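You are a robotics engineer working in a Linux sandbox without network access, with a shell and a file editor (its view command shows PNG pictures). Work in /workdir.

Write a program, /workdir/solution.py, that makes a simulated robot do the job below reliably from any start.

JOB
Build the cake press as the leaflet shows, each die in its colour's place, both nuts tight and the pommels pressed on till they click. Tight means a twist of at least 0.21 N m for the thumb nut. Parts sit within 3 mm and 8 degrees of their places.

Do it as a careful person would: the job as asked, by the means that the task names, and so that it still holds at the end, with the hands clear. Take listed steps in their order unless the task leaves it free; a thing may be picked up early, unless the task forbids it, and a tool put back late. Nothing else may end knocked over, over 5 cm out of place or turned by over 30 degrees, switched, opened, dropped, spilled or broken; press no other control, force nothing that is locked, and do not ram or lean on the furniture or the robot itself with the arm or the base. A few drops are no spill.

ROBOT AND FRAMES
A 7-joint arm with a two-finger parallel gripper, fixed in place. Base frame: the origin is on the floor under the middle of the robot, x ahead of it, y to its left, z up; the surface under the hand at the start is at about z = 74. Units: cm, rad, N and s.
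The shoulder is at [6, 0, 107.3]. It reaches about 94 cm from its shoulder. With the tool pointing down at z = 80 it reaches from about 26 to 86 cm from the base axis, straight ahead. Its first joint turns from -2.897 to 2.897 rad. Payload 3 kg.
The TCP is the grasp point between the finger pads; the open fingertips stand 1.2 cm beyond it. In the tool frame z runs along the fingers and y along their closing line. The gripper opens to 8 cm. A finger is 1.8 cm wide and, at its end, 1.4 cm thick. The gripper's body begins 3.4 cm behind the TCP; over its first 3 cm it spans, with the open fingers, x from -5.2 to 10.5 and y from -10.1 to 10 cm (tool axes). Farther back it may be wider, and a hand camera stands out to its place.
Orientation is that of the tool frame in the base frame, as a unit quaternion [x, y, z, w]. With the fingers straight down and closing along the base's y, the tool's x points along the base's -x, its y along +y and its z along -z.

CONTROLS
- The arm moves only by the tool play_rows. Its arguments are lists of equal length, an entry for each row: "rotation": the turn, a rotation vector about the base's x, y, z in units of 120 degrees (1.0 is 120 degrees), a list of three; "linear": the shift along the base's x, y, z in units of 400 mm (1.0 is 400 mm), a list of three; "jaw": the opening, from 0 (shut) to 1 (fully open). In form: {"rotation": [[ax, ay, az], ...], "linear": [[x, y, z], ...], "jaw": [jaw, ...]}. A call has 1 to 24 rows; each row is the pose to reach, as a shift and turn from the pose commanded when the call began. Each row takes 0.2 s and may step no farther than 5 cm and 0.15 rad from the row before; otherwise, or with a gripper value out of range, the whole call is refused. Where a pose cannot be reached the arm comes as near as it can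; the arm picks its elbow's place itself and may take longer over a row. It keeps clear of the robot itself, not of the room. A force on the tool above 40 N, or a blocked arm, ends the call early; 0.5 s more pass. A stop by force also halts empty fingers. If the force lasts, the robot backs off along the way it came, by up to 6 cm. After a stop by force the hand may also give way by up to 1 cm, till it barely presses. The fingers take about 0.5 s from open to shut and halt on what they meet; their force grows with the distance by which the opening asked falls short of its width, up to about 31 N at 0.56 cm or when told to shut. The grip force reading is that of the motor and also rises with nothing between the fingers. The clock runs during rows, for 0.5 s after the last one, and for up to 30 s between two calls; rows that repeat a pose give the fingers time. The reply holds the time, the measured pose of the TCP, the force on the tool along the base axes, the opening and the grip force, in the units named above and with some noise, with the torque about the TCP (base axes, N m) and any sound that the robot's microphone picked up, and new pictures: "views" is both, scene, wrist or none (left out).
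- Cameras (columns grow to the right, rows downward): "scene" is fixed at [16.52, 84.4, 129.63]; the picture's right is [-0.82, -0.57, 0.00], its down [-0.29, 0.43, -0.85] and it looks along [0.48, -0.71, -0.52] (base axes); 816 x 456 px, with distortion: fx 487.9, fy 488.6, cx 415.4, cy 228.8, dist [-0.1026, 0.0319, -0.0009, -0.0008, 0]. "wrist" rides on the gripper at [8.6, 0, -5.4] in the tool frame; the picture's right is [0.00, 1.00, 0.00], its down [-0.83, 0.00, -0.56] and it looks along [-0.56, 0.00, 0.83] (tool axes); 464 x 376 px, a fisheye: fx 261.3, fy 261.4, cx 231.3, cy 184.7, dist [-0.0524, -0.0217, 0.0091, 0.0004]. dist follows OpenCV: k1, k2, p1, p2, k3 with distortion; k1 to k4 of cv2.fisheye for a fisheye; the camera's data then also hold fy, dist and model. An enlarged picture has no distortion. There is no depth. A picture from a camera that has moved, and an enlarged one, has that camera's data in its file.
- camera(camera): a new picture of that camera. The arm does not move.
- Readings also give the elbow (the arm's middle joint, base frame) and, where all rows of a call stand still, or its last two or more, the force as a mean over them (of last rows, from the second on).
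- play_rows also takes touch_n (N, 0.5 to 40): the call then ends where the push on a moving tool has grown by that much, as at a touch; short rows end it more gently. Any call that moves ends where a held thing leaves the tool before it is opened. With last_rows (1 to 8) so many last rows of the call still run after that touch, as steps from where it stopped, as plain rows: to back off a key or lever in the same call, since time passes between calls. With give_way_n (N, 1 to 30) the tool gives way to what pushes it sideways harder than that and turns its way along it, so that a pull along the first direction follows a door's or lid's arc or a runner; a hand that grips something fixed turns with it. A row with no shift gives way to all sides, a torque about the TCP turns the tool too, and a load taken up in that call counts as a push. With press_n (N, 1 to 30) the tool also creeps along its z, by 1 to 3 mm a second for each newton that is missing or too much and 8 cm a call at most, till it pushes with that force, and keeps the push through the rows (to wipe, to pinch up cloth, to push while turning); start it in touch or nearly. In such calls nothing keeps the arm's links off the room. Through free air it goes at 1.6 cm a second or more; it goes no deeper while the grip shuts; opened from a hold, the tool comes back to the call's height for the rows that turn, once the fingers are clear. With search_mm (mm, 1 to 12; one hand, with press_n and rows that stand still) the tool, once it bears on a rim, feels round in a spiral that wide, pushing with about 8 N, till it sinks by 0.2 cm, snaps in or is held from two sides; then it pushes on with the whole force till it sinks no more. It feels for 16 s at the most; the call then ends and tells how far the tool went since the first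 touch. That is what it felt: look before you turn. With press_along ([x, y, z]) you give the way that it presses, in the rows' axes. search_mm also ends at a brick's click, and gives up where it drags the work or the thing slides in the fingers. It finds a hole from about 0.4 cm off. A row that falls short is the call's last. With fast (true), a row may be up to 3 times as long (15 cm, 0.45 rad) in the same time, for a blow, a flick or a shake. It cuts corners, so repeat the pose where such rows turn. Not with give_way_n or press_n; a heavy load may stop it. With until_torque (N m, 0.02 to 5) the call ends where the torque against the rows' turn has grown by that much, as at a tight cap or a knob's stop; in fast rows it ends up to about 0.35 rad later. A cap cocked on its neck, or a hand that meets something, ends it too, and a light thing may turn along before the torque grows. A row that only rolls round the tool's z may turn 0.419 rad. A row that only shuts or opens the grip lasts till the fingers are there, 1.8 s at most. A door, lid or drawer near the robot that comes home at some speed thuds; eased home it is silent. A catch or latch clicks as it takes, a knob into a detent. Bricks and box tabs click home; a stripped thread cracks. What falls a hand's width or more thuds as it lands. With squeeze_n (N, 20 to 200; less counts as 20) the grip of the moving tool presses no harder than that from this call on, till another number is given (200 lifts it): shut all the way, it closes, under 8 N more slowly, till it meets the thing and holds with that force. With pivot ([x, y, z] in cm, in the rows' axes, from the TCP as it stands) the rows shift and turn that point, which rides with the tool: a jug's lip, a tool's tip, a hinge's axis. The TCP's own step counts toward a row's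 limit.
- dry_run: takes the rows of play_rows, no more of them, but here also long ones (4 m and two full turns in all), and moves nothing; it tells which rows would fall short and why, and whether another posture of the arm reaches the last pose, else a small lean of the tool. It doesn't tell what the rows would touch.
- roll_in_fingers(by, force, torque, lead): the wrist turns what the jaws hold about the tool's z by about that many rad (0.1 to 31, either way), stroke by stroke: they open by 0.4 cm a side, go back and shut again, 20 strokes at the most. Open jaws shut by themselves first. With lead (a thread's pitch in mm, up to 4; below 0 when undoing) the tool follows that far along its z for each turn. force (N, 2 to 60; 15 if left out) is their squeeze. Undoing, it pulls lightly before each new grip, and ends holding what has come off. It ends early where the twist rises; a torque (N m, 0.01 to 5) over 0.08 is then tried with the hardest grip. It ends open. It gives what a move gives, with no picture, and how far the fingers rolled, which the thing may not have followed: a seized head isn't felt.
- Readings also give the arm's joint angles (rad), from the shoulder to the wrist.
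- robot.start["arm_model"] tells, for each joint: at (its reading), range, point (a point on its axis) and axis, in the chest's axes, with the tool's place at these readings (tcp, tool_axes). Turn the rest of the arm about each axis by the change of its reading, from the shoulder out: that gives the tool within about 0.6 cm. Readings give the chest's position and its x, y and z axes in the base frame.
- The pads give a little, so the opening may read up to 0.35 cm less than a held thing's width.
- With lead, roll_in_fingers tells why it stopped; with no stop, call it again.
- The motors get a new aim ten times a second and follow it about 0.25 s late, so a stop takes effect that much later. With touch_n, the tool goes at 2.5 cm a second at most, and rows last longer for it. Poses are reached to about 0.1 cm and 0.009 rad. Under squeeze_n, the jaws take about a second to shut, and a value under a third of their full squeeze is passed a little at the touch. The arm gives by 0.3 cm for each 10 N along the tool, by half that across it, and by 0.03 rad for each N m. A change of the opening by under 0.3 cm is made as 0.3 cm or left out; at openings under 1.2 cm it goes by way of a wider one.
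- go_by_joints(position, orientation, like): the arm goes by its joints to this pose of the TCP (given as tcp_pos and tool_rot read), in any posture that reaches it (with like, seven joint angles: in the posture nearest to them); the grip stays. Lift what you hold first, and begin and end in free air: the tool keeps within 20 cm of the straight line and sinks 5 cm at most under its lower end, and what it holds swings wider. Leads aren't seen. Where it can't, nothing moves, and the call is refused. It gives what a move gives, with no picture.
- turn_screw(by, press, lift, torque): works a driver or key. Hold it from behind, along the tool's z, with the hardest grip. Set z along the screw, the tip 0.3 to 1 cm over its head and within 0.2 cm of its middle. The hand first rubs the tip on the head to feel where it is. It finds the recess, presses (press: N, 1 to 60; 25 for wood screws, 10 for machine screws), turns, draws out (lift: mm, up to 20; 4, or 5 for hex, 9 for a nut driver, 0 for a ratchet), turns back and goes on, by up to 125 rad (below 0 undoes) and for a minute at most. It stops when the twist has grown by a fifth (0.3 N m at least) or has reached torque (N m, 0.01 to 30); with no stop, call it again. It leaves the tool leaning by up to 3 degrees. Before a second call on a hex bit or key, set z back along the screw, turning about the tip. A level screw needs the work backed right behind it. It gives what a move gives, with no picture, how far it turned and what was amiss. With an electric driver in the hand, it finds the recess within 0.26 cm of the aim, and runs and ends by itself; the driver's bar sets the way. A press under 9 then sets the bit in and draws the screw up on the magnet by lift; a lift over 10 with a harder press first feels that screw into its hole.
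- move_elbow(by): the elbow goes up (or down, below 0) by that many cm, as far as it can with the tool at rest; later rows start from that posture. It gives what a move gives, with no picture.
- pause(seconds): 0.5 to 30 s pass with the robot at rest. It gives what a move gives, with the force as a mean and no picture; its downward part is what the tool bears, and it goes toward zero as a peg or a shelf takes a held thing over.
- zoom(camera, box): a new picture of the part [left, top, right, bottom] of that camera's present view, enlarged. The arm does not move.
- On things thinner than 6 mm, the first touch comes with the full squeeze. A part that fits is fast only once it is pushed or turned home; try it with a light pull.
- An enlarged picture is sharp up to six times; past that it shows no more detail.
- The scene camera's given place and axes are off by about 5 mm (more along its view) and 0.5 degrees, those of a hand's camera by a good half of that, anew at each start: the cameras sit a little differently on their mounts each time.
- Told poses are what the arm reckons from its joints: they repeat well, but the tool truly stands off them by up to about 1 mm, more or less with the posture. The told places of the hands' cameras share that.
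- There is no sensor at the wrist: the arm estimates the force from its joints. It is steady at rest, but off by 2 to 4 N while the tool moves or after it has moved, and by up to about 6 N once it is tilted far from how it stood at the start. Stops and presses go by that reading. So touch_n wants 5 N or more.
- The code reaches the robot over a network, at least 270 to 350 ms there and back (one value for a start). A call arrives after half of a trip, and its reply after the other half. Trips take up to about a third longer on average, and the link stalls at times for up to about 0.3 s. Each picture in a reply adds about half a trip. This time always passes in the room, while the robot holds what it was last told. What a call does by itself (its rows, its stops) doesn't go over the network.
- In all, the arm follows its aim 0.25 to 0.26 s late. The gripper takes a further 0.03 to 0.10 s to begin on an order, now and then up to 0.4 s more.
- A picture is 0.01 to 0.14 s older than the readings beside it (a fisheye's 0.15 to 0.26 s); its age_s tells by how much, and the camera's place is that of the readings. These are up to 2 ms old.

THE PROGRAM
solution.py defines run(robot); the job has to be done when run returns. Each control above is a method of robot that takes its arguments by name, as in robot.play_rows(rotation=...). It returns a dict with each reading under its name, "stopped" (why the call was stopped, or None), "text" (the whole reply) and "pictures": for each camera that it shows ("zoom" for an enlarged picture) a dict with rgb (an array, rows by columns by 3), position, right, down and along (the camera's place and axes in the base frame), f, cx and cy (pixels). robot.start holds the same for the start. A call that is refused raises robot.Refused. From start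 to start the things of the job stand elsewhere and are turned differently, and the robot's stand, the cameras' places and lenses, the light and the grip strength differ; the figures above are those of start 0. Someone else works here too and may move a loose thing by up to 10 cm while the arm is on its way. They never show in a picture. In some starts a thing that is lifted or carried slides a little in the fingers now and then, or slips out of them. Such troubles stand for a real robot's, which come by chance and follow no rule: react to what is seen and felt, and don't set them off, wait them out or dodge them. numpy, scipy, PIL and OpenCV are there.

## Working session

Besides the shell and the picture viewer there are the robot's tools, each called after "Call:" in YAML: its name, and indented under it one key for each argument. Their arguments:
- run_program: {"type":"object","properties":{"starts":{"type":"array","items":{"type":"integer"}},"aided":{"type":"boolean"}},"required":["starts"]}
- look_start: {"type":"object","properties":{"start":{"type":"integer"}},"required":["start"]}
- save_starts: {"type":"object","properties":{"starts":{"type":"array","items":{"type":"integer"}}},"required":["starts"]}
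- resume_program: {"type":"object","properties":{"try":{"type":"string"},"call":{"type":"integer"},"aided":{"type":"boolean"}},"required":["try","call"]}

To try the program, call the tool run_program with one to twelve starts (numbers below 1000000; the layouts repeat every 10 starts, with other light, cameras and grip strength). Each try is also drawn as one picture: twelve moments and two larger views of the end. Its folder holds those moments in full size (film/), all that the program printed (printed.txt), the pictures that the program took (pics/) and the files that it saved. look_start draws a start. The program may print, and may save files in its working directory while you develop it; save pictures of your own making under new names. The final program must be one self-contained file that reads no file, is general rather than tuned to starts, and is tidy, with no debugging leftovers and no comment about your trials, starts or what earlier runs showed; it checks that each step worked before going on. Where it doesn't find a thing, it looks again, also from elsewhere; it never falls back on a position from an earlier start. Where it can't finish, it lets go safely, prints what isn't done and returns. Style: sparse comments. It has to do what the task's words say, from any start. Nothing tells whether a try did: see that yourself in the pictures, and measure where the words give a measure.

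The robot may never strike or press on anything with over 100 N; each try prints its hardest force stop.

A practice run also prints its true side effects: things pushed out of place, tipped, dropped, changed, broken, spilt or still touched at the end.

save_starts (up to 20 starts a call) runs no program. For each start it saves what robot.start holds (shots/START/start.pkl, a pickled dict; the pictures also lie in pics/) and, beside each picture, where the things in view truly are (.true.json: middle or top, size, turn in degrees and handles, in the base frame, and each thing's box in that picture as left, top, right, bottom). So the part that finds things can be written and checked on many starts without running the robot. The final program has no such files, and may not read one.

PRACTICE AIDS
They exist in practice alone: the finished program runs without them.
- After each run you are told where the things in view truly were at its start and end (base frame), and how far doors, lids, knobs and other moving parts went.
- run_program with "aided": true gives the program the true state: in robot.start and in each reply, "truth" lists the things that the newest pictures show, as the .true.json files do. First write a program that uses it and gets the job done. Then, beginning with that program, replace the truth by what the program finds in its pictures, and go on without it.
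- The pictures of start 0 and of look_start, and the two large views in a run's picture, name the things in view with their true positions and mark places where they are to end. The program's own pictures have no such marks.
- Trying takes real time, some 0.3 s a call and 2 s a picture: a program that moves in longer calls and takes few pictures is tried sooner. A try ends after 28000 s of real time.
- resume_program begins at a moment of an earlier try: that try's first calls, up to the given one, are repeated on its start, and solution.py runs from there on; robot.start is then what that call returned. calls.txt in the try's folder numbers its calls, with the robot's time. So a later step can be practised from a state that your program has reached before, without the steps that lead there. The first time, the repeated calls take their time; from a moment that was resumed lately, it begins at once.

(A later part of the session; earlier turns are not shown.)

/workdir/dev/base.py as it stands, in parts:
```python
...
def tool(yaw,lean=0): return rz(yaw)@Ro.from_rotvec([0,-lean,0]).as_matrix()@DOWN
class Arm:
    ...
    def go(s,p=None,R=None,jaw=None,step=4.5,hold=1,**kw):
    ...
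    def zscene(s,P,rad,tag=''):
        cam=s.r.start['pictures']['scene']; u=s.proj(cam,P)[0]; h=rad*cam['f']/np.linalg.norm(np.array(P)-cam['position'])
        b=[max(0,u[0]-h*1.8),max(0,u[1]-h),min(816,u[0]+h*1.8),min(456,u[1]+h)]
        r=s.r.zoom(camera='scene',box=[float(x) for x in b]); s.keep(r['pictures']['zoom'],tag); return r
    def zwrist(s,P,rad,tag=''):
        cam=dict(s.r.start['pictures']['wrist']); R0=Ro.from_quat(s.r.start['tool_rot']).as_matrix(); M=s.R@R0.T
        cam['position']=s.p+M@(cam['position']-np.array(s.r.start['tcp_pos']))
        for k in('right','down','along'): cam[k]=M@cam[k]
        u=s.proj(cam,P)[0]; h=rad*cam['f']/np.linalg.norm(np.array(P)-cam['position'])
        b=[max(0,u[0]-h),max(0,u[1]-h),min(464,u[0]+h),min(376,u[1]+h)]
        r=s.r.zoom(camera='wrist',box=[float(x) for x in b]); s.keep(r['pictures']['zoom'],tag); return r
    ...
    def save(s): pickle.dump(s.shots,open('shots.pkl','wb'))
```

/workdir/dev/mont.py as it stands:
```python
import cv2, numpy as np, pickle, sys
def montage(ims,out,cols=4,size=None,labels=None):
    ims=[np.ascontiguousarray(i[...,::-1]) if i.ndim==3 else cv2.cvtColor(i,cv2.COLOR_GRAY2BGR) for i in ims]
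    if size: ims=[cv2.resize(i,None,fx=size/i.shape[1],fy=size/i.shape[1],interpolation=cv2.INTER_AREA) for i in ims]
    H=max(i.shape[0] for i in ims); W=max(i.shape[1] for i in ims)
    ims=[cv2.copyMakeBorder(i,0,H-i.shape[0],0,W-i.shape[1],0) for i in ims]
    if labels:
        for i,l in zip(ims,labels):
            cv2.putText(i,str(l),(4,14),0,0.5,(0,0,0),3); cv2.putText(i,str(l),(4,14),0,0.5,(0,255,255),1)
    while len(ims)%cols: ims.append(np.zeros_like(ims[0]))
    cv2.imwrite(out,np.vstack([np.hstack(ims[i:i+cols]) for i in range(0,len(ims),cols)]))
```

View /tmp/m0.png

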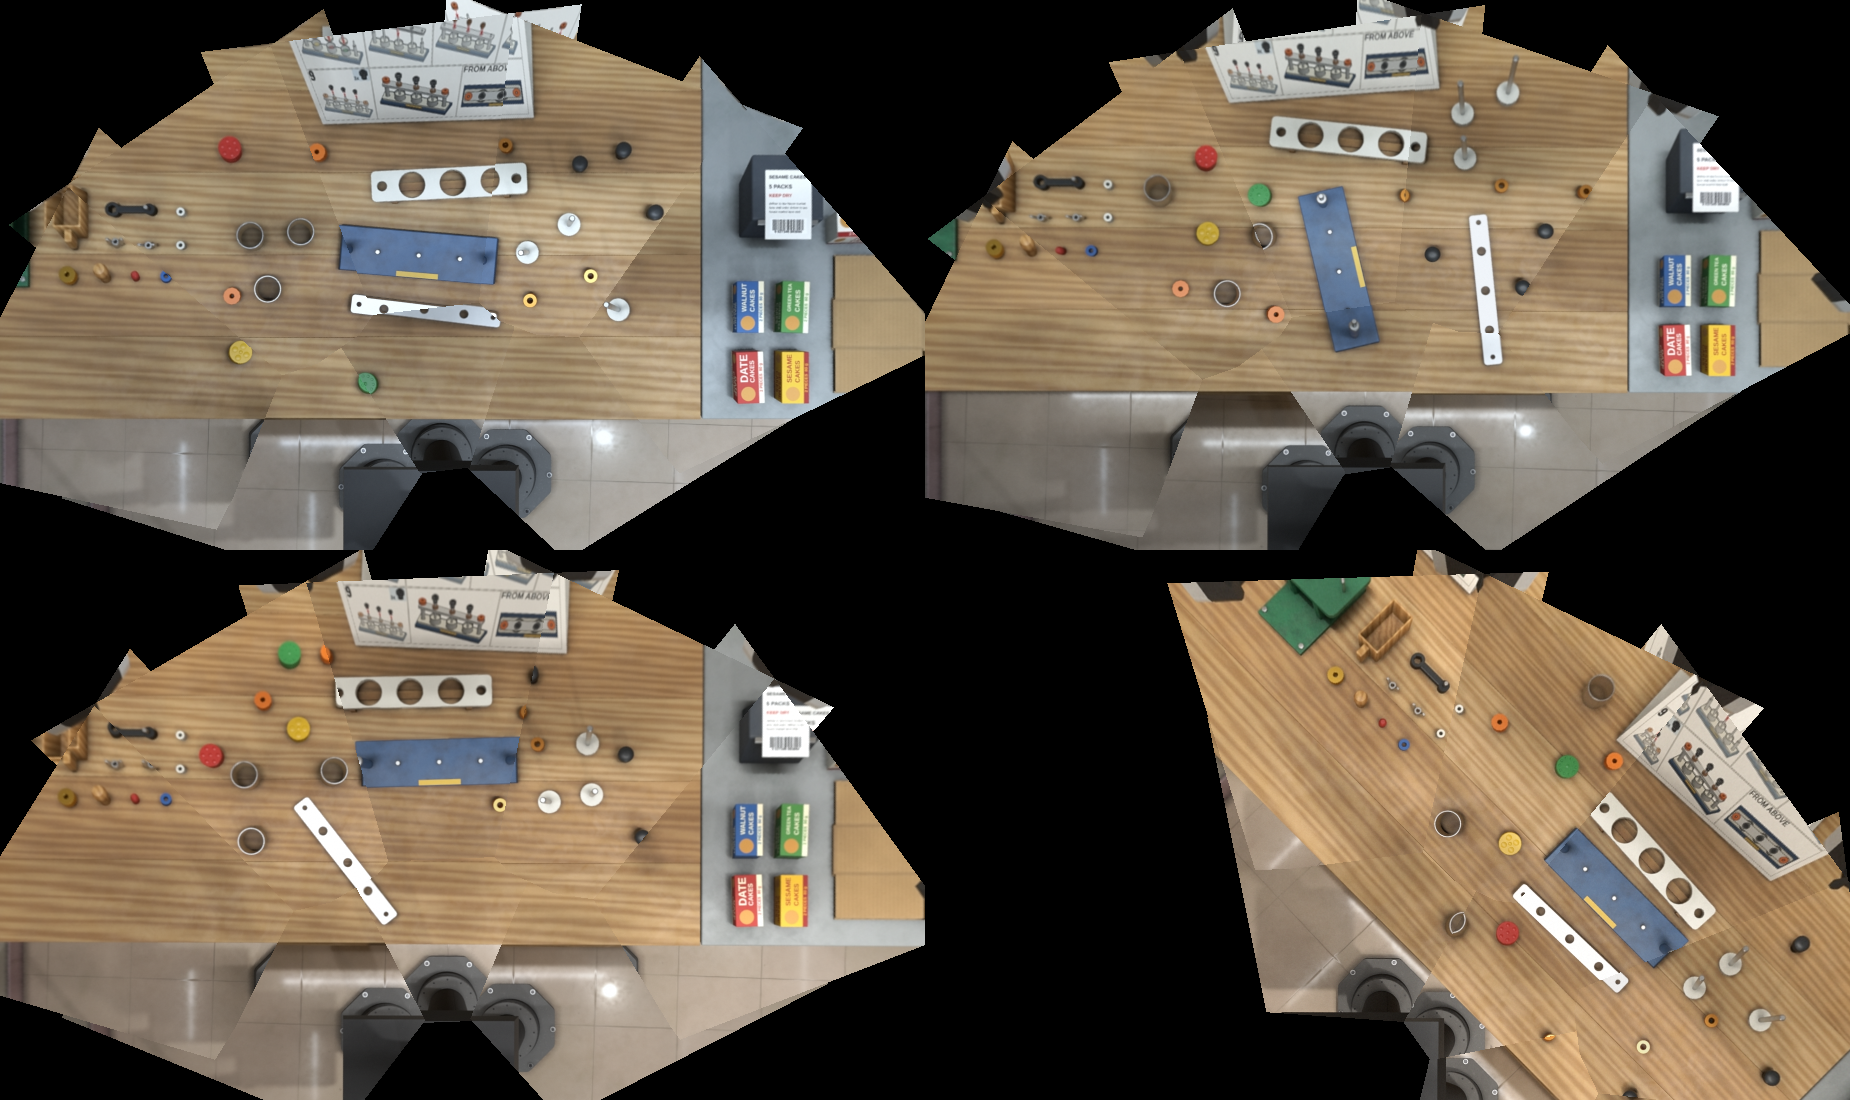

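```bash
cd /workdir && cat dev/base.py > solution.py; cat >> solution.py <<'E'
CAM=np.array([8.62,0,-5.3])
def view(a,P,yaw,lean,dist,off=21):
    R=tool(yaw,lean)
    d=np.array([-np.sin(np.radians(off)),0,np.cos(np.radians(off))])
    p=np.array(P)-R@(CAM+d*dist)
    r=a.go(p,R); r=a.go(p,R,hold=2)
def brief(t,r): print(t,r['clock'],r['tcp_pos'],r['wrist_force'],r['opening'],r['grasp_force'],r['stopped'])
def run(robot):
    a=Arm(robot)
    T=dict(green=([33.5,16.7,75],2.9,75.7,0),yellow=([39.5,42.6,75],2.9,75.7,0),nut=([50.8,43.8,75],2.3,75.7,70),tube=([52.6,36.4,76],3.5,77,-20),bush=([50.7,-16.1,75],1.9,75.8,-20),pommel=([76.6,-25.6,75.5],2.4,76.4,0),plunger=([48.2,-33.8,79],5.5,82,-30))
    for k,(P,rad,z,yaw) in T.items():
        yaw=np.radians(yaw); P=np.array(P,float)
        a.go([a.p[0],a.p[1],92],jaw=1); a.go([P[0],P[1],92],tool(yaw))
        view(a,P,yaw,0,19,10); a.zwrist(P,rad,k+' top')
        a.go([P[0],P[1],90]); a.go([P[0],P[1],z+3],tool(yaw),hold=2); a.zwrist(P,rad,k+' mid')
        r=a.go([P[0],P[1],z],tool(yaw),hold=2); a.zwrist(P,rad,k+' low'); brief(k,r)
        r=a.go(jaw=0,hold=0); brief(' shut',r)
        r=a.go(a.p+[0,0,5],hold=2); brief(' up',r); a.zwrist(P+[0,0,5],rad,k+' held')
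        a.zscene(P+[0,0,5],rad*1.5,k+' scene')
        r=a.go(a.p-[0,0,4]); r=a.go(a.p-[0,0,2],step=0.25,touch_n=6); brief(' down',r); print(r['text'].split('\n')[-4:]) 
        r=robot.pause(seconds=0.5); a.last=r; brief(' pause',r)
        r=a.go(jaw=1,hold=0); brief(' open',r)
    a.go([a.p[0],a.p[1],95])
    a.save()
E
```

```text
(no output)
```

Call:
run_program:
  starts: [0]

```text
start 0: the program ran to its end; ended at 171 s after 127 calls; force stops 1, the hardest at 40 N; side effects: none; picture: runs/006_start0/film.png
truly, at the start (base frame, cm): press base middle [59.4, 6.5, 79.1], turned -95.0 degrees; bed plate middle [73.3, 0.0, 75.6], turned -87.0 degrees; guide bar middle [48.0, 5.5, 74.5], turned 83.0 degrees; yellow pattern die middle [39.5, 42.6, 74.8], turned 155.0 degrees; forming tube middle [52.6, 36.4, 75.7], turned -101.0 degrees; plunger middle [65.3, -23.6, 78.6], turned 165.0 degrees; guide bush middle [55.3, -27.7, 74.9], turned -119.0 degrees; red pattern die middle [79.7, 43.9, 74.8], turned 19.0 degrees; forming tube middle [63.1, 30.4, 75.7], turned 12.0 degrees; plunger middle [59.8, -15.5, 78.6], turned 20.0 degrees; guide bush middle [80.3, -11.4, 74.9], turned -107.0 degrees; green pattern die middle [33.5, 16.7, 74.8], turned -57.0 degrees; forming tube middle [62.4, 39.7, 75.7], turned 26.0 degrees; plunger middle [48.2, -33.8, 78.6], turned 166.0 degrees; guide bush middle [50.7, -16.1, 74.9], turned -150.0 degrees; black pommel middle [76.6, -25.6, 75.4], turned -15.0 degrees
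truly, at the end (base frame, cm): press base middle [59.4, 6.5, 79.1], turned -95.0 degrees; bed plate middle [73.3, 0.0, 75.6], turned -87.0 degrees; guide bar middle [48.0, 5.5, 74.5], turned 83.0 degrees; yellow pattern die middle [39.5, 42.5, 74.8], turned 155.0 degrees; forming tube middle [52.6, 36.3, 75.7], turned -100.0 degrees; plunger middle [65.3, -23.6, 78.6], turned 165.0 degrees; guide bush middle [55.3, -27.7, 74.9], turned -119.0 degrees; red pattern die middle [79.7, 43.9, 74.8], turned 19.0 degrees; forming tube middle [63.1, 30.4, 75.7], turned 12.0 degrees; plunger middle [59.8, -15.5, 78.6], turned 20.0 degrees; guide bush middle [80.3, -11.4, 74.9], turned -107.0 degrees; green pattern die middle [33.5, 16.6, 74.8], turned -57.0 degrees; forming tube middle [62.4, 39.7, 75.7], turned 26.0 degrees; plunger middle [48.2, -33.9, 78.6], turned 166.0 degrees; guide bush middle [50.7, -16.3, 74.9], turned -153.0 degrees; black pommel middle [76.6, -25.8, 75.4], turned -15.0 degrees
0.5 [50.65, -16.15, 75.84] [0.0, 0.5, 1.5] 8.0 0.1 None
 shut 112.4 [50.65, -16.15, 75.83] [0.1, 0.6, 1.3] 2.48 31.3 None
 up 114.1 [50.7, -16.15, 80.81] [0.8, 0.4, 0.0] 2.48 31.4 None
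 down 118.3 [50.69, -16.12, 75.78] [1.1, -0.3, 1.6] 2.48 30.9 stopped in row 6: the force on the tool changed by as much as was asked; the commanded pose now lies on the row's line, as far along as the tool got
['chest position: [0.0, -0.02, 107.29]', 'chest axes: [[1.0, 0.0, 0.0], [0.0, 1.0, 0.0], [0.0, 0.0, 1.0]]', 'stops so far: 1, the hardest at 40 N', "stopped in row 6: the force on the tool changed by as much as was asked; the commanded pose now lies on the row's line, as far along as the tool got"]
 pause 119.7 [50.7, -16.12, 75.78] [1.4, -0.4, 1.0] 2.48 30.8 None
 open 121.2 [50.7, -16.12, 75.78] [1.4, -0.4, 1.1] 8.0 0.0 None
pommel 134.2 [76.62, -25.6, 76.43] [0.4, 0.9, 0.9] 8.0 0.1 None
 shut 136.2 [76.62, -25.59, 76.43] [0.5, 0.9, 1.0] 2.81 31.6 None
 up 137.8 [76.61, -25.61, 81.38] [0.9, 0.2, 0.9] 2.81 30.7 None
 down 142.3 [76.7, -25.57, 76.43] [1.0, 1.5, 1.6] 2.81 30.3 stopped in row 7: the force on the tool changed by as much as was asked; the commanded pose now lies on the row's line, as far along as the tool got
['chest position: [0.0, -0.02, 107.29]', 'chest axes: [[1.0, 0.0, 0.0], [0.0, 1.0, 0.0], [0.0, 0.0, 1.0]]', 'stops so far: 1, the hardest at 40 N', "stopped in row 7: the force on the tool changed by as much as was asked; the commanded pose now lies on the row's line, as far along as the tool got"]
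 pause 143.7 [76.63, -25.65, 76.42] [1.5, 1.3, 1.2] 2.81 31.2 None
 open 145.1 [76.63, -25.65, 76.42] [1.5, 1.4, 1.1] 8.0 0.1 None
plunger 157.8 [48.19, -33.77, 82.01] [0.3, 0.4, 1.3] 8.0 0.0 None
 shut 160.0 [48.19, -33.77, 82.0] [0.3, 0.4, 1.4] 0.99 31.1 None
 up 161.7 [48.19, -33.75, 87.0] [0.8, 0.4, -0.2] 0.99 30.8 None
 down 166.1 [48.23, -33.77, 82.01] [0.4, -0.8, 1.1] 0.99 31.1 stopped in row 7: the force on the tool changed by as much as was asked; the commanded pose now lies on the row's line, as far along as the tool got
['chest position: [0.0, -0.02, 107.29]', 'chest axes: [[1.0, 0.0, 0.0], [0.0, 1.0, 0.0], [0.0, 0.0, 1.0]]', 'stops so far: 1, the hardest at 40 N', "stopped in row 7: the force on the tool changed by as much as was asked; the commanded pose now lies on the row's line, as far along as the tool got"]
 pause 167.4 [48.23, -33.76, 82.01] [0.4, -0.8, 0.5] 0.99 31.6 None
 open 168.9 [48.23, -33.76, 82.01] [0.5, -0.6, 0.5] 8.0 0.1 None
```

```bash
cd /workdir/dev; cat ../runs/006_start0/printed.txt | cut -c1-260 | head -30; python3 -c "
from mont import *
S=pickle.load(open('../runs/006_start0/shots.pkl','rb'))
W=[s for s in S if 'scene' not in s['tag']]
montage([s['rgb'] for s in W[:16]],'/tmp/m0.png',4,labels=[s['tag']+' %d'%s['f'] for s in W[:16]])
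montage([s['rgb'] for s in W[16:]],'/tmp/m1.png',4,labels=[s['tag']+' %d'%s['f'] for s in W[16:]])
W=[s for s in S if 'scene' in s['tag']]
montage([s['rgb'][:,180:640] for s in W],'/tmp/m2.png',4,labels=[s['tag']+' %d'%s['f'] for s in W])
"
```

```text
green 12.6 [33.48, 16.71, 75.66] [-0.3, 0.5, 1.9] 8.0 0.0 None
 shut 14.8 [33.47, 16.71, 75.66] [-0.3, 0.4, 1.9] 4.26 30.9 None
 up 16.5 [33.46, 16.68, 80.73] [-0.3, 0.8, 1.0] 4.26 31.0 None
 down 20.8 [33.45, 16.68, 75.67] [0.1, -1.0, 0.9] 4.26 31.2 stopped in row 6: the force on the tool changed by as much as was asked; the commanded pose now lies on the row's line, as far along as the tool got
["joints allow a turn about the tool's z of: [2.443, -5.236]", 'chest position: [0.0, -0.02, 107.29]', 'chest axes: [[1.0, 0.0, 0.0], [0.0, 1.0, 0.0], [0.0, 0.0, 1.0]]', "stopped in row 6: the force on the tool changed by as much as was asked; the commanded po
 pause 22.1 [33.46, 16.68, 75.66] [-0.1, -0.7, 0.8] 4.26 30.8 None
 open 23.4 [33.46, 16.68, 75.66] [-0.2, -0.7, 0.8] 7.96 0.1 None
yellow 36.3 [39.46, 42.58, 75.68] [1.2, -0.4, 1.6] 7.96 0.1 None
 shut 38.6 [39.47, 42.58, 75.68] [1.2, -0.5, 1.6] 4.3 30.9 None
 up 40.2 [39.5, 42.52, 80.71] [0.5, 0.3, 0.2] 4.3 31.2 None
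 down 44.6 [39.55, 42.62, 75.7] [0.3, -0.5, 2.5] 4.3 30.3 stopped in row 7: the force on the tool changed by as much as was asked; the commanded pose now lies on the row's line, as far along as the tool got
["joints allow a turn about the tool's z of: [1.92, -5.236]", 'chest position: [0.0, -0.02, 107.29]', 'chest axes: [[1.0, 0.0, 0.0], [0.0, 1.0, 0.0], [0.0, 0.0, 1.0]]', "stopped in row 7: the force on the tool changed by as much as was asked; the commanded pos
 pause 45.9 [39.48, 42.57, 75.7] [0.5, 0.0, 1.4] 4.3 31.3 None
 open 47.2 [39.48, 42.57, 75.7] [0.6, 0.1, 1.4] 8.0 0.0 None
nut 60.8 [50.81, 43.78, 75.69] [0.2, 0.6, 0.7] 8.0 0.0 None
 shut 62.9 [50.82, 43.78, 75.69] [0.2, 0.6, 0.7] 3.04 31.0 None
 up 64.5 [50.78, 43.79, 80.67] [1.0, -0.3, 0.7] 3.04 31.1 None
 down 68.7 [50.77, 43.83, 75.7] [0.3, -0.5, 1.0] 3.04 31.0 stopped in row 6: the force on the tool passed its limit at 40 N (the readings are from after the stop); the commanded pose is now the measured one
['chest position: [0.0, -0.02, 107.29]', 'chest axes: [[1.0, 0.0, 0.0], [0.0, 1.0, 0.0], [0.0, 0.0, 1.0]]', 'stops so far: 1, the hardest at 40 N', 'stopped in row 6: the force on the tool passed its limit at 40 N (the readings are from after the stop); the co
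 pause 70.1 [50.79, 43.82, 75.7] [0.3, -0.4, 1.2] 3.04 31.5 None
 open 71.5 [50.79, 43.82, 75.7] [0.4, -0.3, 1.2] 7.96 0.1 None
tube 85.4 [52.62, 36.41, 77.03] [0.4, 1.3, 1.1] 7.96 0.0 None
 shut 87.7 [52.61, 36.39, 77.04] [0.5, 1.1, 1.2] 4.83 31.1 None
 up 89.4 [52.59, 36.37, 82.02] [1.0, 1.0, -0.9] 4.83 30.8 None
 down 93.7 [52.64, 36.37, 77.01] [-0.7, -0.6, 2.6] 4.83 30.9 stopped in row 6: the force on the tool changed by as much as was asked; the commanded pose now lies on the row's line, as far along as the tool got
['chest position: [0.0, -0.02, 107.29]', 'chest axes: [[1.0, 0.0, 0.0], [0.0, 1.0, 0.0], [0.0, 0.0, 1.0]]', 'stops so far: 1, the hardest at 40 N', "stopped in row 6: the force on the tool changed by as much as was asked; the commanded pose now lies on the row
 pause 95.1 [52.64, 36.37, 77.01] [-0.3, -0.3, 2.3] 4.83 31.4 None
 open 96.4 [52.59, 36.34, 77.01] [0.3, 0.0, 2.3] 8.0 0.1 None
bush 110.5 [50.65, -16.15, 75.84] [0.0, 0.5, 1.5] 8.0 0.1 None
 shut 112.4 [50.65, -16.15, 75.83] [0.1, 0.6, 1.3] 2.48 31.3 None
```

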